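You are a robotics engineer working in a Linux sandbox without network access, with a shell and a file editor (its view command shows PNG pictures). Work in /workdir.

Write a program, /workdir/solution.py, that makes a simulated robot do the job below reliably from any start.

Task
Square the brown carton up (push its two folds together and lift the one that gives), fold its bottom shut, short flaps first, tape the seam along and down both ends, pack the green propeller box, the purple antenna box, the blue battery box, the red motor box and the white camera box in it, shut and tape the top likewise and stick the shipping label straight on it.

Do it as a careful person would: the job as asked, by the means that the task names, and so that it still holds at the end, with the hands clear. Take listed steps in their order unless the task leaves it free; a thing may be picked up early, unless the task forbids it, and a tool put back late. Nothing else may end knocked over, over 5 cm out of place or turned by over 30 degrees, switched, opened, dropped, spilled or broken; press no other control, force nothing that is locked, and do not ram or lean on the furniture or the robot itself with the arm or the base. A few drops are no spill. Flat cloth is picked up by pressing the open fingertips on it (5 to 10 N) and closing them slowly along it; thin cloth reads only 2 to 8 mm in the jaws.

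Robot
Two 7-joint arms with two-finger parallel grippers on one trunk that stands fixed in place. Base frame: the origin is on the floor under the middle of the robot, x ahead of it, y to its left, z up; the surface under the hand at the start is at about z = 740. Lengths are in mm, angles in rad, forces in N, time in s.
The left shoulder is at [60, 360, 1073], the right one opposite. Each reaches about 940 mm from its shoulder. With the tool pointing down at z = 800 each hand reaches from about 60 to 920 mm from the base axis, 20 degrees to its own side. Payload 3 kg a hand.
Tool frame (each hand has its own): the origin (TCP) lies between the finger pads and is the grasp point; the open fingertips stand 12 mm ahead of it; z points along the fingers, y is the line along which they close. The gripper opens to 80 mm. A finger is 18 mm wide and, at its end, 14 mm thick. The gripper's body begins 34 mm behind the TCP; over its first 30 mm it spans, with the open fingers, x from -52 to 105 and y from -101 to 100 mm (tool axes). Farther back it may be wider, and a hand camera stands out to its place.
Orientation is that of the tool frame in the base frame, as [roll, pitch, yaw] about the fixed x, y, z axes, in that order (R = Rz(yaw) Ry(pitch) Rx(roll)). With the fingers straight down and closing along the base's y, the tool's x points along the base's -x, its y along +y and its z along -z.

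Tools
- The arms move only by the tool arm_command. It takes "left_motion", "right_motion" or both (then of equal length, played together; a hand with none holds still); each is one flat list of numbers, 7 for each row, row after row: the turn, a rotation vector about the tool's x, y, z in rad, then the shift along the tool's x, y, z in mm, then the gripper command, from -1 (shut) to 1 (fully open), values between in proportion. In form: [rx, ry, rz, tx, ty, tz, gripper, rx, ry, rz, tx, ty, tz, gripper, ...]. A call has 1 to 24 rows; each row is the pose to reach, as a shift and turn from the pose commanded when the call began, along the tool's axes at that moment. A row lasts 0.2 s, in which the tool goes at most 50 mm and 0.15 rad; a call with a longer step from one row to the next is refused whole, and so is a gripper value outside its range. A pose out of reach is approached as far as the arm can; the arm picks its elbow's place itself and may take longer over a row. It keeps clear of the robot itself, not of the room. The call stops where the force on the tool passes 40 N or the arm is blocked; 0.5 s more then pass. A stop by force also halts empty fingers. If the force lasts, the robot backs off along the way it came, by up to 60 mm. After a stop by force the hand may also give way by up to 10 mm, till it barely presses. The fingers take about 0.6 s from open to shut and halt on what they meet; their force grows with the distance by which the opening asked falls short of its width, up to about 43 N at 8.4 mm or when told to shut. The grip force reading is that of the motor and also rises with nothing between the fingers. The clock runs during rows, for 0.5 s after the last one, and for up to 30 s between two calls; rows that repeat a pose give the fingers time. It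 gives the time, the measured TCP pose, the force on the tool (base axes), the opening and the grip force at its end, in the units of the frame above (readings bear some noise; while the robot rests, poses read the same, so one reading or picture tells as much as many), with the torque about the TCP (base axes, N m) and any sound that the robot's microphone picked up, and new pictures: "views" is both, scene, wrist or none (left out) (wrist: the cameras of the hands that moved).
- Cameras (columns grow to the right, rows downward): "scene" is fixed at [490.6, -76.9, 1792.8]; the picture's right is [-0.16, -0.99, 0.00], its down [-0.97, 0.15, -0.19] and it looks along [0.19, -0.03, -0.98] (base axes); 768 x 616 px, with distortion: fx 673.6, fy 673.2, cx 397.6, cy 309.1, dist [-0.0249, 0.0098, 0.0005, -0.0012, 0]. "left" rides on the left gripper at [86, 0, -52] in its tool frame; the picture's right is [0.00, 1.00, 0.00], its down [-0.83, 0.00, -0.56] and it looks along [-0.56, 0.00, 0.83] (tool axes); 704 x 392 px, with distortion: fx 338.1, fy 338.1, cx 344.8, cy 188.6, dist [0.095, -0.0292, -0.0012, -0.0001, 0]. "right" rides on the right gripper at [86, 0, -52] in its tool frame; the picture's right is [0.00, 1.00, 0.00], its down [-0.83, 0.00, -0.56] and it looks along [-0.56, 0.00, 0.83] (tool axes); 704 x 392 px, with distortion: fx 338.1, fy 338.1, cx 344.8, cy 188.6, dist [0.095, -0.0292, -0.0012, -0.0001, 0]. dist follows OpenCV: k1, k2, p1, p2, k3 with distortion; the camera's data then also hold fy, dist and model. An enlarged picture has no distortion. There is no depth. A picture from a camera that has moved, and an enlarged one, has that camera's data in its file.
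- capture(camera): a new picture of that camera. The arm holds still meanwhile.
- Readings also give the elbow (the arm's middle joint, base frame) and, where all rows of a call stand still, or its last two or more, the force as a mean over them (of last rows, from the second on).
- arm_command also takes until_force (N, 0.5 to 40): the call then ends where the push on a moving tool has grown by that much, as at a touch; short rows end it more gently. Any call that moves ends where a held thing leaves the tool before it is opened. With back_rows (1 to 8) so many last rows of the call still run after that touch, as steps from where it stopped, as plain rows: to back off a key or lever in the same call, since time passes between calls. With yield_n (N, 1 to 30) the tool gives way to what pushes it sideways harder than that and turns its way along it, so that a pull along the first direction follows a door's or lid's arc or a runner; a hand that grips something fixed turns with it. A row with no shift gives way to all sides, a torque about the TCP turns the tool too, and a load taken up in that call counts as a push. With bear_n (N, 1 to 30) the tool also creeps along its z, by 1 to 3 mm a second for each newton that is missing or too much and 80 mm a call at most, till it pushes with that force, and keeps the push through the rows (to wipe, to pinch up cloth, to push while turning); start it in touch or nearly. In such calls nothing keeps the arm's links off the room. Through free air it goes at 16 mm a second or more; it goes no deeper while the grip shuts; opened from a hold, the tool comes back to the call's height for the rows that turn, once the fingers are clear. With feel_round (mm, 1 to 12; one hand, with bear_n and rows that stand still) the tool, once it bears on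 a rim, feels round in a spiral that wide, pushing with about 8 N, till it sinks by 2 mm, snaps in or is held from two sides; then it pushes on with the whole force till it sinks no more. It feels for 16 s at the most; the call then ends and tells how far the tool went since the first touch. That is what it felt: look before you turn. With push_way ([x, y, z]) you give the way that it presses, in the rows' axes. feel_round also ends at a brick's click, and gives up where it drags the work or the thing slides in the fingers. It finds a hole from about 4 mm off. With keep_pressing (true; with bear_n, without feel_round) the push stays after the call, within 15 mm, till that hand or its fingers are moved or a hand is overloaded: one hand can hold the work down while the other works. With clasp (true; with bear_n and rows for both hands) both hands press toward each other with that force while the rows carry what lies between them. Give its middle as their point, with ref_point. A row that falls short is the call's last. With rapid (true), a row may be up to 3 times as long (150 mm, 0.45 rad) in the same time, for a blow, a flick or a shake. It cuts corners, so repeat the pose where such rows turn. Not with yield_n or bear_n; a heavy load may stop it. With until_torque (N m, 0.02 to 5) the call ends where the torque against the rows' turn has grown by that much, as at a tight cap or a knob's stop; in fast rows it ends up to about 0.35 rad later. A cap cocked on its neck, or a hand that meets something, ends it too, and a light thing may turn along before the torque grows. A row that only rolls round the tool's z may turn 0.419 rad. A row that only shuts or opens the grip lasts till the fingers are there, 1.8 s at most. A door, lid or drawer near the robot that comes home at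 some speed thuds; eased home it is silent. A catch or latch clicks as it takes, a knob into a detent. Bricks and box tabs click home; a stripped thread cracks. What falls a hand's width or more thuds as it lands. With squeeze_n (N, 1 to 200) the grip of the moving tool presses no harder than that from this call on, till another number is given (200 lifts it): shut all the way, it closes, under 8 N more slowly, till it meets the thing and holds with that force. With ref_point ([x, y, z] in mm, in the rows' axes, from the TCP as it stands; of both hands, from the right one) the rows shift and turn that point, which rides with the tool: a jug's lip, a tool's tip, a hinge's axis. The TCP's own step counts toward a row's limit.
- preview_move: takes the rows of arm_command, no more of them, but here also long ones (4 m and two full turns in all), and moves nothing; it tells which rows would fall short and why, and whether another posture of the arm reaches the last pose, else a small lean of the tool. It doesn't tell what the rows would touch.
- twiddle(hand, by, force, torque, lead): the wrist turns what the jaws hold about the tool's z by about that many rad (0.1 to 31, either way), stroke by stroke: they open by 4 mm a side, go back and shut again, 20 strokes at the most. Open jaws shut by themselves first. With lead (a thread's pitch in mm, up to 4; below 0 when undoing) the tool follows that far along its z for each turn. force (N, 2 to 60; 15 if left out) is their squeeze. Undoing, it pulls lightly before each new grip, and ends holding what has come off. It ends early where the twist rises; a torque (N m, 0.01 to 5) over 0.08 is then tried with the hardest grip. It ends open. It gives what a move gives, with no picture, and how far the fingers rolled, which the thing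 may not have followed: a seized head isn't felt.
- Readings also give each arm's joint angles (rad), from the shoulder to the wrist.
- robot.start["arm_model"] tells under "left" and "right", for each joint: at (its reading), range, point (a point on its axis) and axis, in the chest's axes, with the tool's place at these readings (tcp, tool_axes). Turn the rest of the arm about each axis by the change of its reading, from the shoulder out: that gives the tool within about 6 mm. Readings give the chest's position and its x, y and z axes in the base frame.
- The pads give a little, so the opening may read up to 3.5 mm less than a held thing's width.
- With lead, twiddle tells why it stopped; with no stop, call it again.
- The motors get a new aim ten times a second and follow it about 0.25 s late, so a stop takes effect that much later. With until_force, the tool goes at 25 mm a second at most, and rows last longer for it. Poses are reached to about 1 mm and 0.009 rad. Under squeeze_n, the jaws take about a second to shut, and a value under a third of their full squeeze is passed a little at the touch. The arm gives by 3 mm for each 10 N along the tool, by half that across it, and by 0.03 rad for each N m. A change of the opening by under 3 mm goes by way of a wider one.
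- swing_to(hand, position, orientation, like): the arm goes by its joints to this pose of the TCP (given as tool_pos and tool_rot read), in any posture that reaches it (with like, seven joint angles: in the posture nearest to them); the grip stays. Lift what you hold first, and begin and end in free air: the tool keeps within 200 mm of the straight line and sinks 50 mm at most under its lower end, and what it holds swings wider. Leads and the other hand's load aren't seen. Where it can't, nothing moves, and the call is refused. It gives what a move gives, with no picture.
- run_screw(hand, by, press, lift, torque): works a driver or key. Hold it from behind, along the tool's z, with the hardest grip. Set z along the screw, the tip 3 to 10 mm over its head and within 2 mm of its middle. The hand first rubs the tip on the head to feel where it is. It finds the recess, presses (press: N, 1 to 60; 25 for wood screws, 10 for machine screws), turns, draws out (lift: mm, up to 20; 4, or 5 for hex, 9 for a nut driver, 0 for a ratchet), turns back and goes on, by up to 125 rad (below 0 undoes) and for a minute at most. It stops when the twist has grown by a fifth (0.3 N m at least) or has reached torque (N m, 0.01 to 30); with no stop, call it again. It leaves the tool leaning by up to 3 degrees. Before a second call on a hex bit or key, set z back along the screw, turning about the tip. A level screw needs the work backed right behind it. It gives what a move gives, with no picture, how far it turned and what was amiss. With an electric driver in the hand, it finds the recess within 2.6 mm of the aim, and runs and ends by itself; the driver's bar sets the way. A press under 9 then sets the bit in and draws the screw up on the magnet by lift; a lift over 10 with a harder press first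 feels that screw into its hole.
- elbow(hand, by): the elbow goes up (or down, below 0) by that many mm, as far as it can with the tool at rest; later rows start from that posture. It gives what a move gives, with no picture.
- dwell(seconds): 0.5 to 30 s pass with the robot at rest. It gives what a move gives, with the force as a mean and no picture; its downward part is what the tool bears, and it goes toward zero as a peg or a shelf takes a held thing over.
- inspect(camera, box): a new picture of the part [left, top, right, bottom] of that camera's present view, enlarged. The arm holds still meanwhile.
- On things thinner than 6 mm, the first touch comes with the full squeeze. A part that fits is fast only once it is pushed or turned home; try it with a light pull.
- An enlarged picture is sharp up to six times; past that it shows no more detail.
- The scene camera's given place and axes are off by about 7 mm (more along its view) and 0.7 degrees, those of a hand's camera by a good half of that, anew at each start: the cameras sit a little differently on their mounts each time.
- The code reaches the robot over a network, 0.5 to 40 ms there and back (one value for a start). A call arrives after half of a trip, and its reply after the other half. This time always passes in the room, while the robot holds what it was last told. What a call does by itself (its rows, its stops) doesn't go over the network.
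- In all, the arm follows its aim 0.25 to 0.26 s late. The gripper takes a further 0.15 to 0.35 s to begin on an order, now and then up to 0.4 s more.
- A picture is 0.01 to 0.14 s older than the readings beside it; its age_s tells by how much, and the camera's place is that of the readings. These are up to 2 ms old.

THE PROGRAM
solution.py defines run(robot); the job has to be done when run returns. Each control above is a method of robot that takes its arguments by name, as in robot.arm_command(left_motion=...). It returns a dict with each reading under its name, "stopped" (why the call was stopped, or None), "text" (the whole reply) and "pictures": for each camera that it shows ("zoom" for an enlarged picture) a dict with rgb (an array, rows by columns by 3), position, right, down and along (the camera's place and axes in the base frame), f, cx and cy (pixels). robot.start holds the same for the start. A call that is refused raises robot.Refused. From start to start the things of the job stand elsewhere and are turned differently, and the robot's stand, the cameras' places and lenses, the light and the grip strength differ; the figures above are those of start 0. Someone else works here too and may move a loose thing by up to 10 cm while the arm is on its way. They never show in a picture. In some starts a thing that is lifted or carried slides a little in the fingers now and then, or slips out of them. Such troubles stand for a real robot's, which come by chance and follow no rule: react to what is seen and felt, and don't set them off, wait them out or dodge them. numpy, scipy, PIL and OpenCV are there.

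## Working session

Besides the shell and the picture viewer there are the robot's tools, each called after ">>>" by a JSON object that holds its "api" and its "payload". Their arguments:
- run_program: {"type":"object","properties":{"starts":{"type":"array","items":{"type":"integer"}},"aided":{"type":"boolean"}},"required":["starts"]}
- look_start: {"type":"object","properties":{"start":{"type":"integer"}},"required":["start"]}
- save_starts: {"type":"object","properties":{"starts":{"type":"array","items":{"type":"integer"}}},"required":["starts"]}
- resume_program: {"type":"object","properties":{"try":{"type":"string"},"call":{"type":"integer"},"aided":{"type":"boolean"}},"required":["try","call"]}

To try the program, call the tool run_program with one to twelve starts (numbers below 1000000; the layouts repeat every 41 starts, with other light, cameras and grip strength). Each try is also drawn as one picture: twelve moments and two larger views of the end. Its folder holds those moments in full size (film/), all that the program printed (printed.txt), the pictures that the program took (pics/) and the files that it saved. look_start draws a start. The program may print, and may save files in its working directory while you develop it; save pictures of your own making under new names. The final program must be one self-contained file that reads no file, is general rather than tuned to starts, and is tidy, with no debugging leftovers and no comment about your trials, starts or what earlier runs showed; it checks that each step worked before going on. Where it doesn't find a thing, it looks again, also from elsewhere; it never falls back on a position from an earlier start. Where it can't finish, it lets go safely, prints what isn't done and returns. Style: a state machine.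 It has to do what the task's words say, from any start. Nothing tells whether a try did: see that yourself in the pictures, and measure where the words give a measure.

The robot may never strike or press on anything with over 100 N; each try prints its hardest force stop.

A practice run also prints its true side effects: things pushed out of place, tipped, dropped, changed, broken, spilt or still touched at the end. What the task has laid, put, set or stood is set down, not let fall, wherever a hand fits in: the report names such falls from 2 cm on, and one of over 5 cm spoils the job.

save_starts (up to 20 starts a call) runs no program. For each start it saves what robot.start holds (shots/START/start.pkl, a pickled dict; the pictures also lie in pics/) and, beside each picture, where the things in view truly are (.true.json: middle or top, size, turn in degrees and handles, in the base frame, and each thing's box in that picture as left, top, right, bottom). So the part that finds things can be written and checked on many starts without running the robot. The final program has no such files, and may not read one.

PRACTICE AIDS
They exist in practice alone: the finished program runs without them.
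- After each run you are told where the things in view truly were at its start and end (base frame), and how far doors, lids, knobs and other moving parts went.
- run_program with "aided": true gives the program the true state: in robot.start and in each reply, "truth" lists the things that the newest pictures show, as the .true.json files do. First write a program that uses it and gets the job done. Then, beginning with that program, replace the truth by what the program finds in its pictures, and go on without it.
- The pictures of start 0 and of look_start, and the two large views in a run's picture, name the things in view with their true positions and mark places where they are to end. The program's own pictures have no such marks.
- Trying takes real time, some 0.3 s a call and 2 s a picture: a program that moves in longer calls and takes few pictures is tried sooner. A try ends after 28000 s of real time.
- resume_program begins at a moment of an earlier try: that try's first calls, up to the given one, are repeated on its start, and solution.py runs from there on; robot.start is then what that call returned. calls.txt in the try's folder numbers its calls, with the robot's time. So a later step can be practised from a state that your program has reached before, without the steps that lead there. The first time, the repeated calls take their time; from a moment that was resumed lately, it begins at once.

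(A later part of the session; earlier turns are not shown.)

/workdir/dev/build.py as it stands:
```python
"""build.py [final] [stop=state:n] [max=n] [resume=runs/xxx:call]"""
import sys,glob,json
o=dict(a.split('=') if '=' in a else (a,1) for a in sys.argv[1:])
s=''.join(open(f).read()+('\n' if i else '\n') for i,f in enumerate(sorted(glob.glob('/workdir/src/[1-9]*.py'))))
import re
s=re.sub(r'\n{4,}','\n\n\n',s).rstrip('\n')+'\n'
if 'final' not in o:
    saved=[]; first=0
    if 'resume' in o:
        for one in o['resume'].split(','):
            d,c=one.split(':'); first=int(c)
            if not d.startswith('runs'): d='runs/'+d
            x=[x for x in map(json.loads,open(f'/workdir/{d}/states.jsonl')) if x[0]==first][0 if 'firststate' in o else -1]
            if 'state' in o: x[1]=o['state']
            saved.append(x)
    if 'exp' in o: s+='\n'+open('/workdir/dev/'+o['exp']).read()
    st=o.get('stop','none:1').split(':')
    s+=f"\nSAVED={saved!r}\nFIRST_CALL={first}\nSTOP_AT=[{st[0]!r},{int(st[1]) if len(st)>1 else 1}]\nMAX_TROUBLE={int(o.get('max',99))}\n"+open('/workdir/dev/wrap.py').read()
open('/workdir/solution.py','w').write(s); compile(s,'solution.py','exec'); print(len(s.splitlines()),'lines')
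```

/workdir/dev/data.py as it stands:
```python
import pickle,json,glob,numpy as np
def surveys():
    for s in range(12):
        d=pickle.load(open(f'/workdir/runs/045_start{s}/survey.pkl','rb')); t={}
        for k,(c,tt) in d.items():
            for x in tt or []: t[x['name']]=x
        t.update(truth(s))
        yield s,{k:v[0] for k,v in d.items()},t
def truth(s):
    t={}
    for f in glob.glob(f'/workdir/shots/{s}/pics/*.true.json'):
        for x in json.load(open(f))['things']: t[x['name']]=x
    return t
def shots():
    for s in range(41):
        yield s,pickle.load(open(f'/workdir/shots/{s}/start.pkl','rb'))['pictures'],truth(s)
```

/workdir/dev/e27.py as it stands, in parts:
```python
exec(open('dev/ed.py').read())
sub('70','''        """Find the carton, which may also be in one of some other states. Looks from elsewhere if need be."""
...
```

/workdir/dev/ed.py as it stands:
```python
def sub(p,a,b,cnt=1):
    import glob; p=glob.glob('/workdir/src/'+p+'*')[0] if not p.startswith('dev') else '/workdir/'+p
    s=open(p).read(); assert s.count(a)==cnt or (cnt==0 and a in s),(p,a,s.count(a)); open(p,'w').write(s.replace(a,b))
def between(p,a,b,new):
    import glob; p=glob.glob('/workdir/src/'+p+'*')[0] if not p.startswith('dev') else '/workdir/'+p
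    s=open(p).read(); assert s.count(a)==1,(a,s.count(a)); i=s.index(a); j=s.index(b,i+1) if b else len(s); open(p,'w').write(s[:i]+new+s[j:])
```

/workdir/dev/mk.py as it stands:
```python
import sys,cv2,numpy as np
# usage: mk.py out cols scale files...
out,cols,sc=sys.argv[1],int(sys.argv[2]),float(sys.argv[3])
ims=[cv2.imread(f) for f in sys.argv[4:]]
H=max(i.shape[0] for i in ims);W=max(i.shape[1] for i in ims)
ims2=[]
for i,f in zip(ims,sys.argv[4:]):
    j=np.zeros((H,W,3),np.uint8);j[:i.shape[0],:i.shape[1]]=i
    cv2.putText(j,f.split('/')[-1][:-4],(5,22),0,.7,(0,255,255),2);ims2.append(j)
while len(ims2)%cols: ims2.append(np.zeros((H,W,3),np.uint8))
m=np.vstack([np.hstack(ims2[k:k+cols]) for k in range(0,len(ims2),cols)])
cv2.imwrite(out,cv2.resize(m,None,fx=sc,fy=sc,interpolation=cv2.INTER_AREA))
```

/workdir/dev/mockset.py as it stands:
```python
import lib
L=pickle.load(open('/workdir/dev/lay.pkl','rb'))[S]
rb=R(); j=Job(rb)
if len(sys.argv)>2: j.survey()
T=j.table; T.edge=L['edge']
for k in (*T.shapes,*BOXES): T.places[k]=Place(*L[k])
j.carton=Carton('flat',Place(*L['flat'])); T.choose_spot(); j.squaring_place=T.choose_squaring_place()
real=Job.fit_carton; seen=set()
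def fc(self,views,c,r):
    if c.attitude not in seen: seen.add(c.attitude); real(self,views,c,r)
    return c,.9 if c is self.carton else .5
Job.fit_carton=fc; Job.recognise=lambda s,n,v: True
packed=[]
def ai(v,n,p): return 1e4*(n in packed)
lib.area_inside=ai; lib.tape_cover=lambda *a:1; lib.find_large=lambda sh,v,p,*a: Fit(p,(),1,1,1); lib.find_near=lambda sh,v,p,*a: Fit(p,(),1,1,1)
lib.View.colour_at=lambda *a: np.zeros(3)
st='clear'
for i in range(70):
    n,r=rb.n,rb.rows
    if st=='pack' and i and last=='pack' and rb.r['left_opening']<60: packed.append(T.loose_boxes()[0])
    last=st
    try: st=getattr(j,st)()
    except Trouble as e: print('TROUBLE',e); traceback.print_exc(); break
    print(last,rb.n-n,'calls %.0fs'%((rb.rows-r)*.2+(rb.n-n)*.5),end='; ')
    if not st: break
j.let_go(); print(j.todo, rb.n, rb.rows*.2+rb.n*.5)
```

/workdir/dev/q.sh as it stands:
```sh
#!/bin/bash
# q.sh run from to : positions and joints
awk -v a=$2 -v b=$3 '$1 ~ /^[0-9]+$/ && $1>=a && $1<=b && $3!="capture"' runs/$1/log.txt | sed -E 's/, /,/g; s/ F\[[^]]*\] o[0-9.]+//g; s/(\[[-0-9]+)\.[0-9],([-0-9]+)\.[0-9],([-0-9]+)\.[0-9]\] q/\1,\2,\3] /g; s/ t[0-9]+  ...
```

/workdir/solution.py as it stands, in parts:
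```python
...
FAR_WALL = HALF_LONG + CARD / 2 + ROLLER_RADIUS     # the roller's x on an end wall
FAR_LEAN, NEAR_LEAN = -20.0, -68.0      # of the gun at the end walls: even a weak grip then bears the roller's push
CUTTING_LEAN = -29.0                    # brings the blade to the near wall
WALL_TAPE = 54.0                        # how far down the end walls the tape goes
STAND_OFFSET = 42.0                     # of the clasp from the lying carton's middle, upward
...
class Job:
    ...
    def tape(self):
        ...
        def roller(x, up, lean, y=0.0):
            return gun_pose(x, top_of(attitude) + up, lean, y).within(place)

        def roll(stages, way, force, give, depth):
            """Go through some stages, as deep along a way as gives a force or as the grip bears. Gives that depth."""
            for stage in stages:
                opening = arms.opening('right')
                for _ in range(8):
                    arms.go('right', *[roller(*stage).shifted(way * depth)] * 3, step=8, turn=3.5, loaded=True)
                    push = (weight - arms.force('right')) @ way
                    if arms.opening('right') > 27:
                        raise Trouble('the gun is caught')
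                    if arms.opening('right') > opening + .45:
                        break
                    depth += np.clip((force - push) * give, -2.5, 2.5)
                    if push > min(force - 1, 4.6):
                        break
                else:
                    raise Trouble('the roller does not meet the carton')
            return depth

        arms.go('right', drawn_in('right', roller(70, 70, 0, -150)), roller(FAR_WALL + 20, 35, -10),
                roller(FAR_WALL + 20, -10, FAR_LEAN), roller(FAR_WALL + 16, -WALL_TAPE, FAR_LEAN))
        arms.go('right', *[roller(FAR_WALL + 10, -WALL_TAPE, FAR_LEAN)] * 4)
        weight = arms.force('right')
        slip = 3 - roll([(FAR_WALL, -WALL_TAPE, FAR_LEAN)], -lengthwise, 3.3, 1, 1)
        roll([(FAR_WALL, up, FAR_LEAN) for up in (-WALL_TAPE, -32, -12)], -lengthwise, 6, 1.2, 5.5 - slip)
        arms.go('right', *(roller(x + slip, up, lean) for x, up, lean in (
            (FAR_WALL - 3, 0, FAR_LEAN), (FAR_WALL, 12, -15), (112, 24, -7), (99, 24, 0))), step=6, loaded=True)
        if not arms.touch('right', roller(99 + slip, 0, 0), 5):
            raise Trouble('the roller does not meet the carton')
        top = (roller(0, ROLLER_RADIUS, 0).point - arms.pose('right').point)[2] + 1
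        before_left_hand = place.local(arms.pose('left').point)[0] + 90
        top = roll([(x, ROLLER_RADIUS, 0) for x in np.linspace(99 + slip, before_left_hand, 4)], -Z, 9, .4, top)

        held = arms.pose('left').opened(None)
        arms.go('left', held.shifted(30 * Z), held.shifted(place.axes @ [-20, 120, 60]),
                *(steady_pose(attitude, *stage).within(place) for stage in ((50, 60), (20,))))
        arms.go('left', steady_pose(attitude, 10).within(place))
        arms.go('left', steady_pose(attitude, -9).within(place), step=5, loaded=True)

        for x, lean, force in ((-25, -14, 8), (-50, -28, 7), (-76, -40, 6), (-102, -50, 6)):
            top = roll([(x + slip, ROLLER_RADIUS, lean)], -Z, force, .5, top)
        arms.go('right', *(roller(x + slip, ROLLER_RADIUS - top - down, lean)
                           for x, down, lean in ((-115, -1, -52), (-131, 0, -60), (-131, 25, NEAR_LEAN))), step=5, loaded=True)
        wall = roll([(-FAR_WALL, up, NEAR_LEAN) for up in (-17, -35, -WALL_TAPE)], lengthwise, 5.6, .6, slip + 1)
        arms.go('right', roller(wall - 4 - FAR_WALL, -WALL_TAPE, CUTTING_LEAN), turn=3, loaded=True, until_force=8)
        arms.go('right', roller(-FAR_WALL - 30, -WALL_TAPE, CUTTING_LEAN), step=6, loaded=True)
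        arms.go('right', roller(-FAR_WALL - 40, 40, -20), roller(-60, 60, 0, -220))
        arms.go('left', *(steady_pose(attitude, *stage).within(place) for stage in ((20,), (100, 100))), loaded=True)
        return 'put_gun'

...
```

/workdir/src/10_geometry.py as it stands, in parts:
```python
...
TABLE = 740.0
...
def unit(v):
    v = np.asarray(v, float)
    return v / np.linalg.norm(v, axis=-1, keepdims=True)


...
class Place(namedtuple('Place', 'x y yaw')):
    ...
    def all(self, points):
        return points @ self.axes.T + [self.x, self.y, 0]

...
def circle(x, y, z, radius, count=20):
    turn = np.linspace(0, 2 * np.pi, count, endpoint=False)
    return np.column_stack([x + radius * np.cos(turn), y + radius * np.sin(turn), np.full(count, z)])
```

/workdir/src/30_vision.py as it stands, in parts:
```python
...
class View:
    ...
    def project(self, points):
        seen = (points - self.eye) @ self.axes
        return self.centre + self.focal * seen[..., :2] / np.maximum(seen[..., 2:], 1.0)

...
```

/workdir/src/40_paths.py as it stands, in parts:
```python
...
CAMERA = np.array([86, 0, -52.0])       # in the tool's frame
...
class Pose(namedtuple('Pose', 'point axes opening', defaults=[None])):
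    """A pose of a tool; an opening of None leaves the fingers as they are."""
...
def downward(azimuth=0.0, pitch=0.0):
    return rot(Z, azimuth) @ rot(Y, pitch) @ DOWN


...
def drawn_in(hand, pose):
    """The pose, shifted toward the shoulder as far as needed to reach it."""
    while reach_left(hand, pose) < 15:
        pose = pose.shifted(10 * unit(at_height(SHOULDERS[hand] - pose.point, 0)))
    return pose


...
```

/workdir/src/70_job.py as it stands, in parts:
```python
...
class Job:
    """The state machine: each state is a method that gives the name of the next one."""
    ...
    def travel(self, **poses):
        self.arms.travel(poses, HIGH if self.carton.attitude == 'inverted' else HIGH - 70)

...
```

```bash
cd /workdir; python dev/tp.py 064_start32 | cut -c1-2600; grep "tape_cover" runs/064_start32/log.txt; grep -c OOR runs/064_start32/log.txt; bash dev/q.sh 064_start32 179 182;  bash dev/q.sh 057_start32 179 180; bash dev/q.sh 062_start32 273 273
```

```text
-- inverted [ 554.6 -178.3]
(143,-49|-21)F0,0 (130,-54|-20)F0,1 (126,-51|-22)F6,0 (126,-51|-22)F6,-0 (120,-31|-20)F3,1 (122,-31|-22)F5,1 (121,-12|-22)F3,1 RIP (118,-11|-22)F5,-1 (105,25|-1)F-0,1 (103,15|-0)F-1,2 RIP (102,15|0)F1,5 (103,15|0)F1,7 (70,15|1)F1,9 RIP (42,14|-0)F1,11 RIP (17,15|0)F1,7 RIP [L] [L] [L] (-17,14|-15)F1,13 RIP, RIP (-42,13|-29)F-0,8 RIP (-71,13|-40)F0,5 RIP (-70,13|-41)F-0,7 RIP (-95,13|-51)F-1,6 RIP (-127,-16|-68)F0,0 (-118,-23|-67)F-6,0o23 RIP (-117,-40|-68)F-3,1o23 RIP (-117,-41|-67)F-6,3o23 (-114,-55|-68)F-3,0o23 (-114,-57|-68)F-6,2o23 (-112,-65|-44)F1,0o24 (-146,-55|-30)F0,-0o23 (-58,59|-0)F-1,-1 SNAP [L]
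-- inverted [ 556.  -176.6]
(139,-48|-21)F-1,0 (131,-55|-20)F1,0 (127,-54|-21)F6,1 (127,-54|-21)F5,2 (125,-34|-21)F0,1 (125,-34|-21)F3,0 (123,-34|-21)F5,1 (120,-34|-21)F4,2 (117,-14|-21)F3,0 RIP (115,-14|-21)F4,1 (115,-14|-22)F4,-1o23 (108,21|-0)F-0,1 (106,13|0)F0,2 RIP (104,12|-0)F0,7 (71,13|0)F1,8 RIP (39,12|0)F1,10 RIP (15,12|0)F0,10 RIP [L] [L] [L] (-16,12|-14)F1,6 RIP, RIP (-39,12|-29)F1,8 RIP (-65,12|-40)F0,4 RIP (-92,11|-50)F-0,6 RIP (-122,-15|-67)F-1,1 (-114,-20|-67)F-5,1o23 RIP (-112,-35|-68)F-2,-0o23 RIP (-112,-38|-67)F-4,1o24 (-111,-56|-67)F-4,1o24 (-105,-64|-47)F0,-0o24 (-151,-54|-29)F-1,-1o23 (-59,59|-0)F-1,1 SNAP [L]
   tape_cover 1.00
   tape_cover 0.36
   tape_cover 1.00
   tape_cover 1.00
   tape_cover 0.95
   tape_cover 0.27
   tape_cover 1.00
   tape_cover 1.00
3
181 tape | (l F[-2.0,1.0,16.0]) | R [658,-144,1051] [0.08,0.46,-0.05,1.73,1.24,1.58,0.54]
182 tape | (l F[-2.0,0.0,16.0]) | R [647,-143,1047] [0.09,0.44,-0.05,1.78,1.24,1.56,0.53]
179 tape | (l F[-3.0,1.0,15.0]) | R [746,-110,1035] [0.1,0.91,-0.05,1.04,1.19,1.76,1.27]
180 tape | (l F[-2.0,1.0,16.0]) | R [738,-110,1030] [0.1,0.89,-0.05,1.08,1.18,1.76,1.26]
273 tape | R [738,-91,1037] [0.17,0.95,-0.14,0.98,1.24,1.83,1.26] TEXT the right upper arm leant on something,up to 24 N STOP stopped in row 22 (left hand): the
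```

```bash
cd /workdir; cat runs/058_start32/printed.txt | head -30; cat > dev/x1.py <<'EOF'
def exp(self):
    g = self.table.places['gun']
    for k, (az, pitch, d, x) in enumerate(((g.yaw, -34, 230, 90), (g.yaw + 90, -10, 200, 110))):
        axes = downward(az, pitch)
        look = unit(np.array([-.56, 0, .83]))
        pose = Pose(g(x, -20, TABLE + 29) - axes @ (CAMERA + unit([-.62, 0, .78]) * d), axes, 80)
        self.arms.travel({'right': drawn_in('right', pose)})
        v = self.eyes.look('right')
        xs, ys = np.meshgrid(np.arange(-60, 180, .3), np.arange(80, -90, -.3))
        for z in (54, 2):
            px = v.project(g.all(np.stack([xs, ys, np.full_like(xs, TABLE + z)], -1))).astype(np.float32)
            im = cv2.remap(v.rgb, px[..., 0], px[..., 1], cv2.INTER_CUBIC)
            for x in range(-60, 180, 20):
                for y in range(-80, 81, 20): cv2.circle(im, (int((x + 60) / .3), int((80 - y) / .3)), 2, (0, 255, 255) if x and y else (0, 0, 255), -1)
            cv2.imwrite(f'gun{k}_{z}.png', im[..., ::-1])
    raise _Stop
Job.exp = exp
EOF
python dev/build.py resume=054_start32:167 state=exp exp=x1.py max=0
```

```text
10 4 [121.3   0.8 -63.6] [ 3.2 -0.5 -0.4] [-0.02 -0.49 -0.03] 22.0 []
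10 4 [120.6   0.8 -45.4] [ 3.5 -0.7  0.4] [-0.03 -0.55 -0.06] 22.0 []
10 4 [120.6   2.3 -31.4] [ 3.4 -0.3  0.7] [-0.05 -0.55 -0.03] 22.0 []
[([734.0, -108.0, 1017.0], -161.0, 90)]
16 4 [120.    2.2 -62.8] [3.  0.1 0.1] [ 0.02 -0.59 -0.07] 22.0 []
16 4 [119.6   0.  -45.3] [ 2.1 -0.3 -0.4] [-0.06 -0.47  0.01] 22.0 []
16 4 [119.4  -0.4 -31.6] [ 1.8 -0.  -0.3] [-0.08 -0.44 -0.02] 22.0 []
[([748.0, -108.0, 1008.0], -164.0, 91)]
22 4 [120.6   0.9 -62.9] [ 2.6 -0.4  0.8] [ 0.01 -0.57 -0.08] 22.1 []
22 4 [119.2   0.9 -46.6] [ 2.3 -0.6  0.8] [-0.03 -0.57 -0.07] 22.2 []
22 4 [119.4   0.6 -30.8] [ 1.5 -0.7  1.3] [-0.06 -0.43 -0.03] 22.2 []
[([759.0, -102.0, 999.0], -161.0, 90)]
10 8 [115.5   1.8 -61.1] [4.3 0.  0.6] [ 0.03 -0.62 -0.09] 22.6 []
10 8 [114.9   0.8 -45.7] [ 3.2 -0.6  0.7] [-0.04 -0.45 -0.02] 22.5 []
10 8 [114.8   0.8 -29.3] [ 3.9 -0.9  0.7] [-0.08 -0.54 -0.03] 22.5 []
[([731.0, -111.0, 1018.0], -163.0, 90)]
10 12 [114.8  -0.8 -63.6] [3.5 0.4 0.6] [ 0.06 -0.63 -0.06] 22.7 []
10 12 [114.1  -1.4 -47.4] [3.2 0.4 0.7] [-0.05 -0.57 -0.03] 22.8 []
10 12 [ 1.139e+02 -1.000e-01 -3.250e+01] [ 3.1 -0.1  0.1] [-0.03 -0.6  -0.01] 22.8 []
[([730.0, -113.0, 1015.0], -158.0, 90)]
Not done: tape the bottom, pack the green box, pack the purple box, pack the blue box, pack the red box, pack the white box, shut the top, tape the top, stick the label
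end t 409 calls 224
2247 lines
```

>>> {"api": "resume_program", "payload": {"try": "runs/054_start32", "call": 167, "aided": false}}

```text
start 32: the program ran to its end; ended at 343 s after 9 calls; force stops 0; side effects: order back bottom is still touched; order front bottom is still touched; picture: runs/065_start32/film.png
truly, at the start (base frame, mm): brown carton middle [674.0, -224.0, 742.0], turned -90.0 degrees; green propeller box middle [746.0, 134.0, 752.0], turned -65.0 degrees; brown carton inside top [630.0, -224.0, 818.0], turned -90.0 degrees; purple antenna box middle [889.0, -97.0, 753.0], turned 127.0 degrees; blue battery box middle [791.0, -4.0, 756.0], turned 56.0 degrees; red motor box middle [660.0, 40.0, 757.0], turned 112.0 degrees; white camera box middle [799.0, -88.0, 756.0], turned -174.0 degrees; shipping label middle [899.0, 79.0, 815.0], turned -71.0 degrees; brown carton back bottom flap middle [587.0, -374.0, 751.0], turned to 0.0 degrees (shut 90.0, open 0.0); brown carton front bottom flap middle [586.0, -224.0, 742.0], turned to 0.0 degrees (shut 90.0, open 0.0); brown carton left bottom flap middle [589.0, -194.0, 748.0], turned to 0.0 degrees (shut 90.0, open 0.0); folded orange t-shirt middle [785.0, 353.0, 792.0], turned -90.0 degrees; folded orange t-shirt middle [785.0, 348.0, 771.0], turned -89.0 degrees; brown carton back wall middle [675.0, -374.0, 751.0], turned to 178.0 degrees (shut 90.0, open 0.0); brown carton left wall middle [674.0, -194.0, 748.0], turned to 2.0 degrees (shut 90.0, open 0.0); folded orange t-shirt middle [785.0, 354.0, 750.0], turned -91.0 degrees
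truly, at the end (base frame, mm): brown carton middle [532.0, -106.0, 866.0], turned -160.0 degrees; green propeller box middle [746.0, 134.0, 752.0], turned -65.0 degrees; brown carton inside top [558.0, -178.0, 911.0], turned -160.0 degrees; purple antenna box middle [784.0, 2.0, 753.0], turned 90.0 degrees; blue battery box middle [556.0, 232.0, 756.0], turned 135.0 degrees; red motor box middle [660.0, 40.0, 757.0], turned 112.0 degrees; white camera box middle [606.0, 126.0, 756.0], turned 180.0 degrees; shipping label middle [899.0, 79.0, 815.0], turned -71.0 degrees; brown carton right bottom flap middle [491.0, -204.0, 911.0], turned to 92.7 degrees (shut 90.0, open 0.0); brown carton right wall middle [455.0, -216.0, 866.0], turned to 87.4 degrees (shut 90.0, open 0.0); brown carton back bottom flap middle [566.0, -216.0, 917.0], turned to 90.4 degrees (shut 90.0, open 0.0); brown carton front bottom flap middle [545.0, -141.0, 917.0], turned to 90.4 degrees (shut 90.0, open 0.0); red tape gun middle [789.0, -552.0, 769.0], turned 12.0 degrees; brown carton back wall middle [579.0, -252.0, 866.0], turned to 92.6 degrees (shut 90.0, open 0.0); brown carton right top flap middle [455.0, -215.0, 781.0], turned to -0.0 degrees (shut 90.0, open 0.0); brown carton left bottom flap middle [619.0, -154.0, 910.0], turned to 94.3 degrees (shut 90.0, open 0.0)
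truly, parts that move: brown carton back bottom flap turns from 90 (shut) to 0 (open) degrees: 0 at the start, 0 to 90.4 on the way, 90.4 at the end; brown carton front bottom flap turns from 90 (shut) to 0 (open) degrees: 0 at the start, 0 to 90.4 on the way, 90.4 at the end; brown carton left bottom flap turns from 90 (shut) to 0 (open) degrees: 0 at the start, 0 to 94.3 on the way, 94.3 at the end; brown carton back wall turns from 90 (shut) to 0 (open) degrees: 178 at the start, 92.6 to 178 on the way, 92.6 at the end; brown carton left wall turns from 90 (shut) to 0 (open) degrees: 2 at the start, 2 to 2 on the way, 2 at the end; brown carton right bottom flap turns from 90 (shut) to 0 (open) degrees: 92.7 at the start, 92.7 to 92.7 on the way, 92.7 at the end; brown carton right wall turns from 90 (shut) to 0 (open) degrees: 87.4 at the start, 87.4 to 87.4 on the way, 87.4 at the end; brown carton right top flap turns from 90 (shut) to 0 (open) degrees: -0 at the start, -0 to -0 on the way, -0 at the end
end t 343 calls 176
```

```bash
cd /workdir; python dev/mk.py /tmp/a.png 2 .85 runs/065_start32/gun0_54.png runs/065_start32/gun0_2.png runs/065_start32/gun1_54.png runs/065_start32/gun1_2.png
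```

```text
(no output)
```

View /tmp/a.png

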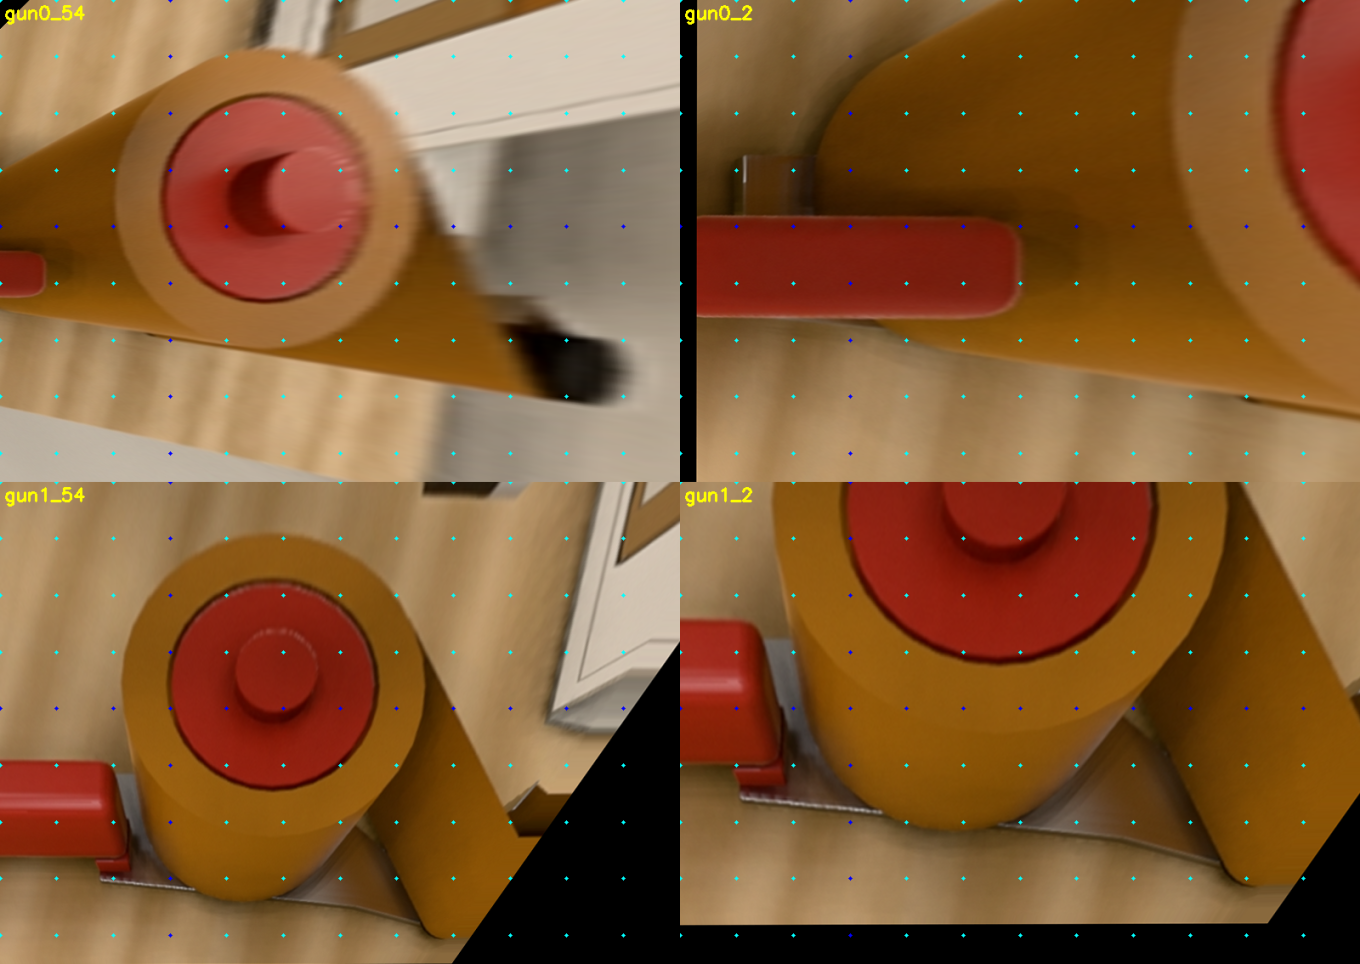

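```bash
cd /workdir; cat > /tmp/e.py <<'EOF'
exec(open('dev/ed.py').read())
sub('40', "FAR_LEAN, NEAR_LEAN = -20.0, -68.0 ", "FAR_LEAN, NEAR_LEAN = -11.0, -66.0 ")
sub('40', "WALL_TAPE = 54.0 ", "WALL_TAPE = 50.0 ")
sub('70', "for up in (-WALL_TAPE, -32, -12)]", "for up in (-WALL_TAPE, -30, -11)]")
sub('70', "for up in (-17, -35, -WALL_TAPE)], lengthwise, 5.6, .6, slip + 1)", "for up in (-11, -29, -WALL_TAPE)], lengthwise, 5.6, .6, slip - 1)")
sub('70', "((-115, -1, -52), (-131, 0, -60), (-131, 25, NEAR_LEAN))", "((-108, 0, -50), (-117, -1, -52), (-131, 0, -60), (-131, 19, NEAR_LEAN))")
sub('70', "(FAR_WALL, 12, -15)", "(FAR_WALL, 12, FAR_LEAN)")
sub('70', "roller(FAR_WALL + 20, 35, -10)", "roller(FAR_WALL + 20, 35, FAR_LEAN)")
sub('70', "opening + .45:", "opening + .55:")
EOF
python /tmp/e.py; python dev/build.py resume=057_start32:178 stop=flip:1 max=0; sed -i 's/^STOP_AT=.*/STOP_AT=["fold_longs",1]/' solution.py
```

```text
2229 lines
```

>>> {"api": "resume_program", "payload": {"try": "runs/057_start32", "call": 178, "aided": false}}

```text
start 32: the program ran to its end; ended at 718 s after 202 calls; force stops 0; side effects: none; picture: runs/066_start32/film.png
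truly, at the start (base frame, mm): brown carton middle [674.0, -224.0, 742.0], turned -90.0 degrees; green propeller box middle [746.0, 134.0, 752.0], turned -65.0 degrees; brown carton inside top [630.0, -224.0, 818.0], turned -90.0 degrees; purple antenna box middle [889.0, -97.0, 753.0], turned 127.0 degrees; blue battery box middle [791.0, -4.0, 756.0], turned 56.0 degrees; red motor box middle [660.0, 40.0, 757.0], turned 112.0 degrees; white camera box middle [799.0, -88.0, 756.0], turned -174.0 degrees; shipping label middle [899.0, 79.0, 815.0], turned -71.0 degrees; brown carton back bottom flap middle [587.0, -374.0, 751.0], turned to 0.0 degrees (shut 90.0, open 0.0); brown carton front bottom flap middle [586.0, -224.0, 742.0], turned to 0.0 degrees (shut 90.0, open 0.0); brown carton left bottom flap middle [589.0, -194.0, 748.0], turned to 0.0 degrees (shut 90.0, open 0.0); folded orange t-shirt middle [785.0, 353.0, 792.0], turned -90.0 degrees; folded orange t-shirt middle [785.0, 348.0, 771.0], turned -89.0 degrees; brown carton back wall middle [675.0, -374.0, 751.0], turned to 178.0 degrees (shut 90.0, open 0.0); brown carton left wall middle [674.0, -194.0, 748.0], turned to 2.0 degrees (shut 90.0, open 0.0); folded orange t-shirt middle [785.0, 354.0, 750.0], turned -91.0 degrees
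truly, at the end (base frame, mm): brown carton middle [520.0, -107.0, 792.0], turned 22.0 degrees; green propeller box middle [560.0, -202.0, 759.0], turned 111.0 degrees; brown carton inside top [549.0, -178.0, 748.0], turned 22.0 degrees; purple antenna box middle [552.0, -147.0, 759.0], turned -65.0 degrees; blue battery box middle [552.0, -140.0, 788.0], turned -75.0 degrees; red motor box middle [582.0, -193.0, 788.0], turned -68.0 degrees; white camera box middle [541.0, -209.0, 787.0], turned 112.0 degrees; shipping label middle [899.0, 79.0, 815.0], turned -71.0 degrees; brown carton front top flap middle [507.0, -73.0, 855.0], turned to -72.2 degrees (shut 90.0, open 0.0); brown carton back top flap middle [597.0, -280.0, 856.0], turned to -70.7 degrees (shut 90.0, open 0.0); brown carton right top flap middle [625.0, -148.0, 864.0], turned to 49.0 degrees (shut 90.0, open 0.0); brown carton left top flap middle [480.0, -205.0, 863.0], turned to 51.1 degrees (shut 90.0, open 0.0); brown carton back wall middle [584.0, -247.0, 792.0], turned to 92.6 degrees (shut 90.0, open 0.0); brown carton right wall middle [651.0, -137.0, 792.0], turned to 87.4 degrees (shut 90.0, open 0.0); brown carton left wall middle [453.0, -217.0, 792.0], turned to 87.4 degrees (shut 90.0, open 0.0); brown carton front bottom flap middle [535.0, -142.0, 742.0], turned to 90.2 degrees (shut 90.0, open 0.0)
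truly, parts that move: brown carton back bottom flap turns from 90 (shut) to 0 (open) degrees: 0 at the start, 0 to 90.4 on the way, 90 at the end; brown carton front bottom flap turns from 90 (shut) to 0 (open) degrees: 0 at the start, 0 to 90.4 on the way, 90.2 at the end; brown carton left bottom flap turns from 90 (shut) to 0 (open) degrees: 0 at the start, 0 to 94.3 on the way, 89.9 at the end; brown carton back wall turns from 90 (shut) to 0 (open) degrees: 178 at the start, 92.6 to 178 on the way, 92.6 at the end; brown carton left wall turns from 90 (shut) to 0 (open) degrees: 2 at the start, 2 to 87.4 on the way, 87.4 at the end; brown carton right bottom flap turns from 90 (shut) to 0 (open) degrees: 92.7 at the start, 89.9 to 92.7 on the way, 89.9 at the end; brown carton right wall turns from 90 (shut) to 0 (open) degrees: 87.4 at the start, 87.4 to 87.4 on the way, 87.4 at the end; brown carton right top flap turns from 90 (shut) to 0 (open) degrees: -0 at the start, -0 to 49 on the way, 49 at the end
end t 718 calls 380
```

```bash
cd /workdir; python dev/tp.py 066_start32 | cut -c1-2600; grep "tape_cover" runs/066_start32/log.txt
```

```text
-- inverted [ 554.6 -178.3]
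(141,-43|-12)F0,0 (131,-50|-11)F0,1 (121,-51|-11)F2,1 (121,-51|-12)F2,-0 (121,-51|-12)F2,-1 (118,-51|-12)F3,1 (115,-51|-12)F3,0 (113,-51|-12)F6,0o23 (113,-31|-12)F3,-0o23 RIP (111,-32|-12)F4,0o23 RIP (109,-31|-12)F4,1o23 (107,-31|-12)F5,-1o23 (106,-31|-12)F4,0o24 (106,-13|-13)F4,1o24 RIP (105,-12|-13)F3,-0o24 (101,21|-1)F0,1 (100,16|-0)F-1,1 RIP (97,16|0)F1,8 (70,15|-0)F1,9 RIP (37,16|0)F2,9 RIP (17,15|-0)F1,8 RIP [L] [L] [L] (-26,15|-14)F1,11 RIP, RIP (-49,15|-29)F1,4 RIP (-49,15|-29)F-1,9 (-75,13|-40)F-0,4 RIP, RIP (-74,14|-41)F-1,6 (-101,13|-51)F-1,6 RIP (-131,-8|-66)F0,1 (-123,-14|-66)F-4,1 RIP (-124,-16|-65)F-5,3 (-122,-31|-66)F-4,1 RIP (-121,-32|-66)F-4,0 (-121,-31|-66)F-5,3 (-121,-56|-65)F-3,-0 RIP (-120,-54|-65)F-4,0 (-119,-53|-65)F-6,1 (-118,-59|-39)F-1,1o23 (-151,-51|-29)F-0,1o23 (-61,58|0)F-0,-0 SNAP [L]
   tape_cover 1.00
   tape_cover 1.00
   tape_cover 1.00
   tape_cover 1.00
```

```bash
cd /workdir; for r in 054_start3 054_start21; do grep -n "MOVE\|press_and_slide\|REC\|rec " runs/$r/log.txt | grep -v "slide:1[0-9]*>press" | sed -E 's/ q\[[^]]*\]//g; s/, /,/g; s/  +/ /g; s/rearrange:[0-9]+>//; s/cpu.*true/true/' | awk '/MOVE/ {p=($5=="False")} p' | cut -c1-250 | head -24; done; cat dev/rv.py | head -40
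```

```text
381: MOVE purple left False [624.2,96.1,778.0] [597.4,69.2,8.7] cpu 1.0
391: rec purple True [620.8,94.0,8.7] err [0.8,0.0,0.7] true ([620.0,94.0,753.0],8.0,0)
392:252 t489 pack:2006>press_and_slide:1620 | L [622.9,96.3,789.0] F[-0.4,-0.1,0.5] o3.0
393:253 t491 pack:2006>press_and_slide:1621>touch:1180 | L [623.3,97.1,778.2] F[0.5,-0.8,0.7] o3.0 STOP stopped in row 6 (left hand): the force on the tool changed by as much as was asked; the commanded pose now li
394:254 t493 pack:2006>press_and_slide:1624>bear:1185 | L [606.3,79.0,778.1] F[-0.5,0.0,0.5] o3.1 STOP stopped in row 7 (left hand): the force on the tool passed its limit at 40 N (the readings are from after the 
408: MOVE purple left False [621.9,96.8,778.0] [607.4,61.7,8.7] cpu 0.9
418: rec purple True [618.9,89.5,8.1] err [-0.1,0.5,0.1] true ([619.0,89.0,753.0],8.0,0)
419:269 t523 pack:2006>press_and_slide:1620 | L [620.6,92.1,789.6] F[0.4,0.0,0.1] o3.7
420:270 t525 pack:2006>press_and_slide:1621>touch:1180 | L [621.0,93.6,778.3] F[0.2,0.1,0.2] o3.7 STOP stopped in row 6 (left hand): the force on the tool changed by as much as was asked; the commanded pose now li
421:271 t527 pack:2006>press_and_slide:1624>bear:1185 | L [608.0,63.8,777.9] F[0.9,2.4,6.1] o3.8
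422:272 t527 pack:2006>press_and_slide:1625 | L [606.0,62.7,805.7] F[1.1,0.2,-1.1] o3.9
429: rec purple True [616.9,80.7,7.6] err [0.9,0.7,-0.4] true ([616.0,80.0,753.0],8.0,0)
430: MOVE purple left False [625.9,171.2,778.0] [599.0,144.3,169.2] cpu 0.9
439: rec purple True [625.3,167.4,169.3] err [0.3,-1.6,-0.7] true ([625.0,169.0,753.0],170.0,0)
440:276 t508 pack:2006>press_and_slide:1620 | L [629.7,172.2,790.8] F[-0.1,0.0,1.2] o4.4
441:277 t510 pack:2006>press_and_slide:1621>touch:1180 | L [630.0,170.8,778.3] F[-0.9,-0.3,-0.7] o4.4 STOP stopped in row 7 (left hand): the force on the tool changed by as much as was asked; the commanded pose now li
442:278 t512 pack:2006>press_and_slide:1624>bear:1185 | L [601.0,146.4,778.1] F[0.6,0.6,3.3] o4.4
443:279 t513 pack:2006>press_and_slide:1625 | L [601.1,146.5,808.2] F[-0.3,0.0,-0.2] o4.4
450: rec purple True [618.5,161.4,169.3] err [-0.5,0.4,0.3] true ([619.0,161.0,753.0],169.0,0)
458: MOVE purple left False [620.7,163.5,778.0] [593.8,136.7,169.3] cpu 0.9
468: rec purple True [619.2,160.6,169.1] err [0.2,-0.4,0.1] true ([619.0,161.0,753.0],169.0,0)
469:291 t536 pack:2006>press_and_slide:1620 | L [620.6,161.9,789.2] F[-0.8,-0.3,-0.8] o4.5
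470:292 t538 pack:2006>press_and_slide:1621>touch:1180 | L [619.2,161.4,778.2] F[0.2,-0.1,0.3] o4.5 STOP stopped in row 6 (left hand): the force on the tool changed by as much as was asked; the commanded pose now li
471:293 t540 pack:2006>press_and_slide:1624>bear:1185 | L [596.3,138.9,777.9] F[0.7,0.1,4.8] o4.5
472:294 t541 pack:2006>press_and_slide:1625 | L [598.9,137.6,808.7] F[0.0,0.8,0.3] o4.5
479: rec purple True [616.5,156.9,168.8] err [-0.5,0.9,-0.2] true ([617.0,156.0,753.0],169.0,0)
487: MOVE purple left False [618.6,159.0,778.0] [591.7,132.1,168.8] cpu 0.9
497: rec purple True [616.9,154.6,169.1] err [-0.1,-1.4,0.1] true ([617.0,156.0,753.0],169.0,0)
498:306 t564 pack:2006>press_and_slide:1620 | L [619.5,157.0,790.9] F[-0.6,0.5,-0.3] o3.1
499:307 t566 pack:2006>press_and_slide:1621>touch:1180 | L [619.4,157.1,778.2] F[-0.7,-0.5,-0.4] o3.1 STOP stopped in row 6 (left hand): the force on the tool changed by as much as was asked; the commanded pose now li
500:308 t568 pack:2006>press_and_slide:1624>bear:1185 | L [600.3,140.2,778.2] F[1.1,-0.6,1.0] o3.1 STOP stopped in row 7 (left hand): the force on the tool passed its limit at 40 N (the readings are from after the 
514: MOVE purple left False [619.1,156.7,778.0] [592.2,129.8,169.1] cpu 1.1
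524: rec purple True [615.7,153.1,168.8] err [0.7,1.1,-0.2] true ([615.0,152.0,753.0],169.0,0)
525:323 t597 pack:2006>press_and_slide:1620 | L [616.9,153.0,790.1] F[0.1,-0.1,-0.2] o3.3
526:324 t599 pack:2006>press_and_slide:1621>touch:1180 | L [616.2,154.1,778.4] F[0.3,-0.1,1.2] o3.3 STOP stopped in row 6 (left hand): the force on the tool changed by as much as was asked; the commanded pose now li
527:325 t601 pack:2006>press_and_slide:1624>bear:1185 | L [593.7,131.2,778.0] F[1.0,-2.0,4.8] o3.1
"""views of a logged run: RV('047_start21')[call] -> View with .truth, .carton"""
exec(open('/workdir/dev/lib.py').read())
class RV:
    def __init__(s,run):
        s.d='/workdir/runs/'+run; s.T=[json.loads(l) for l in open(s.d+'/truth.jsonl')]
        s.files=sorted(f for f in glob.glob(s.d+'/pics/*.png') if not os.path.basename(f).startswith('000'))
        s.calls=[t[0] for t in s.T]
    def file(s,call): return s.files[s.calls.index(call)]
    def __getitem__(s,call):
        i=s.calls.index(call); n,h,tr,st=s.T[i]; f=s.files[i]; assert h in f
        p=json.load(open(f[:-4]+'.json')); p['rgb']=cv2.imread(f)[...,::-1].copy()
        v=View(p); R=v.axes@CT.T; o=v.eye-R@[86.42,-.08,-51.85]; v.tool=o,R,st['open'][h]
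        last=s.T[-1][3]; v.remount(*map(np.array,last['mounts'][h])); v.wood=np.array(last['wood'][h])
        v.cover([b.carried(o,R) for b in finger_blocks(v.tool[2])]); v.truth={t['name']:t for t in tr}; v.carton=st['carton']; v.hand=h
        return v
```

```bash
cd /workdir; cat dev/mock.py; cat dev/lib.py; ls dev
```

```text
"""dry run with ideal arms and stubbed vision, to catch python errors"""
import sys; sys.path.insert(0,'/workdir/dev')
from lib import *
import traceback
S=int(sys.argv[1]) if len(sys.argv)>1 else 21
start=pickle.load(open('/workdir/shots/3/start.pkl','rb'))
class R:
    class Refused(Exception): pass
    def __init__(s): s.start=start; s.r=dict(start); s.n=0; s.rows=0
    def arm_command(s,**k):
        r=dict(s.r); r['stopped']=None; r['text']=''; s.n+=1
        for h in HANDS:
            if h+'_motion' in k:
                m=np.array(k[h+'_motion']).reshape(-1,7); assert len(m)<=24; s.rows+=len(m)*(h=='left' or 'left_motion' not in k)
                A=Rotation.from_euler('xyz',r[h+'_tool_rot']).as_matrix()
                mm=np.vstack([np.zeros(7),m]); assert np.linalg.norm(np.diff(mm[:,3:6],axis=0),axis=1).max()<=50
                q=Rotation.from_rotvec(mm[:,:3]); assert (q[:-1].inv()*q[1:]).magnitude().max()<=.15
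                ps=[Pose(np.array(r[h+'_tool_pos'])+A@x[3:6],A@Rotation.from_rotvec(x[:3]).as_matrix()) for x in m]
                worst=min(reach_left(h,p) for p in ps); st=max(easy_posture(h,p)[1] for p in ps[::3])
                if worst<3 or st>.9:
                    f=sys._getframe(1); nm=[]
                    while f: nm.append('%s:%d'%(f.f_code.co_name,f.f_lineno)); f=f.f_back
                    print('\n  REACH',h,'%.0f strain %.2f'%(worst,st),'>'.join(x for x in nm[::-1] if not x.startswith(('<','move:','go:'))))
                r[h+'_tool_pos']=list(np.array(r[h+'_tool_pos'])+A@m[-1,3:6]); A=A@Rotation.from_rotvec(m[-1,:3]).as_matrix()
                r[h+'_tool_rot']=list(Rotation.from_matrix(A).as_euler('xyz')); r[h+'_opening']=(m[-1,6]+1)*40
                r[h+'_joint angles']=easy_posture(h,Pose(np.array(r[h+'_tool_pos']),A))[0]
        r['left_contact_force']=[0,6,6]
        f=sys._getframe(1); names=[]
        while f: names.append(f.f_code.co_name); f=f.f_back
        r['right_contact_force']=[0,0,0]
        if 'roll' in names:
            f=sys._getframe(1)
            while f.f_code.co_name!='roll': f=f.f_back
            r['right_contact_force']=list(-f.f_locals['way']*f.f_locals['force'])
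        for h in HANDS: r[h+'_elbow']=list(SHOULDERS[h]+300*Z)
        if 'touch' in names: r['stopped']='as was asked'
        if 'grip' in names and 'pick_up' in names:
            f=sys._getframe(1)
            while f.f_code.co_name!='pick_up': f=f.f_back
            r[f.f_locals['hand']+'_opening']=f.f_locals['width']
        s.r=r; return r
    def swing_to(s,**k): print('swing'); raise SystemExit
    def capture(s,camera):
        p=dict(start['pictures'][camera]); A=Rotation.from_euler('xyz',s.r[camera+'_tool_rot']).as_matrix()
        p['position']=np.array(s.r[camera+'_tool_pos'])+A@CAMERA; p['right'],p['down'],p['along']=(A@CT).T
        return {'pictures':{camera:p}}
exec(open('/workdir/dev/mockset.py').read())
import sys,glob,time,pickle,json
sys.path.insert(0,'/workdir/dev')
for _f in sorted(glob.glob('/workdir/src/[1-9]*.py')): exec(compile(open(_f).read(),_f,'exec'))
from data import *
np.set_printoptions(precision=2,suppress=True,linewidth=200)
CT=np.column_stack([[0,1,0],unit([-.827,0,-.562]),unit([-.562,0,.827])])
def draw(view,lines,im=None,col=(0,255,255),sc=2):
    if im is None: im=cv2.resize(view.rgb[...,::-1],None,fx=sc,fy=sc,interpolation=cv2.INTER_CUBIC)
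    for p in view.project(np.asarray(lines).reshape(-1,3)):
        if np.abs(p).max()<5000: cv2.circle(im,tuple(((p+.5)*sc*8-4).astype(int)),8,col,-1,cv2.LINE_AA,3)
    return im
def drawfit(view,shape,place,im=None,col=(0,255,255),sc=2):
    w,s=visible_edges(view,shape,place)
    return draw(view,place()+points_on(shape.lines,w,s)@place.axes.T,im,col,sc)
import os
def calib(s):
    f=f'/workdir/dev/cal/{s}.pkl'
    if not os.path.exists(f):
        os.makedirs('/workdir/dev/cal',exist_ok=True); d=pickle.load(open(f'/workdir/shots/{s}/start.pkl','rb')); out={}
        for h in HANDS:
            o=np.array(d[h+'_tool_pos']); R=Rotation.from_euler('xyz',d[h+'_tool_rot']).as_matrix()
            out[h]=calibrate(View(d['pictures'][h]),o,R,d[h+'_opening'])
        pickle.dump(out,open(f,'wb'))
    return pickle.load(open(f,'rb'))
def mkview(pic,s,h,op=80,cal=True):
    v=View(pic); R=v.axes@CT.T; o=v.eye-R@[86.42,-.08,-51.85]
    if cal:
        c=calib(s)[h]; v.eye=v.eye+R@c[0]; v.axes=rot(v.axes[:,2],c[1])@v.axes
    v.cover([b.carried(o,R) for b in finger_blocks(op)]); return v
def woodof(views):
    P=np.array([(x,y,TABLE) for x in range(420,800,10) for y in range(-650,300,10)],float); T=[]
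    for v in views:
        i=v.index(v.project(P)); T.append(v.tones()[:,i[0],i[1]][:,v.valid[i]])
    w=np.median(np.hstack(T),axis=1)
    for v in views: v.wood=w
    return w
def sviews(s,P,cal=True):
    V={k:mkview(P[k],s,k.strip('2'),cal=cal) for k in('left','left2','right','right2')}
    for h in HANDS: woodof([V[h],V[h+'2']])
    return V
def tplace(t,name):
    for k,v in t.items():
        if k.startswith(name): return Place(*v['centre'][:2],v['yaw']+(0 if 'gun' in k else 90))
def err(f,tp,per=360):
    if f is None: return 'NONE'
    return '%5.1f %5.1f %5.1f e%.2f c%.2f s%.2f'%(*(f.place.xy-tp.xy),wrap(f.place.yaw-tp.yaw,per),f.edges,f.colour,f.seen)
def tflat(t):
    if 'brown carton' in t: return Place(*t['brown carton']['centre'][:2],t['brown carton']['yaw']+90).moved(0,-75)
    v=t['brown carton inside']; return Place(*v['top'][:2],v['yaw']+90).moved(45,-75)
E.pkl
base0.py
build.py
cal
cam.py
data.py
e1.py
e10.py
e11.py
e12.py
e13.py
e14.py
e15.py
e16.py
e17.py
e18.py
e19.py
e2.py
e20.py
e21.py
e22.py
e23.py
e24.py
e25.py
e26.py
e27.py
e3.py
e4.py
e5.py
e6.py
e7.py
e8.py
e9.py
ed.py
elb.py
jl.py
k1.py
k10.py
k11.py
k2.py
k3.py
k4.py
k5.py
k6.py
k7.py
k8.py
k9.py
kin.py
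lay.pkl
lg.sh
lib.py
m0.png
m1.png
m2.png
m3.png
m4.png
mk.py
mock.py
mockset.py
mont.py
o1.txt
o2.txt
p1.py
p2.py
p3.py
p4.py
p5.py
pic.py
pr.sh
q.sh
rv.py
s.sh
sp.py
t1.py
t2.py
t3.py
t4.py
t5.py
tab.py
tp.py
v.png
v2.png
wrap.py
x1.py
```

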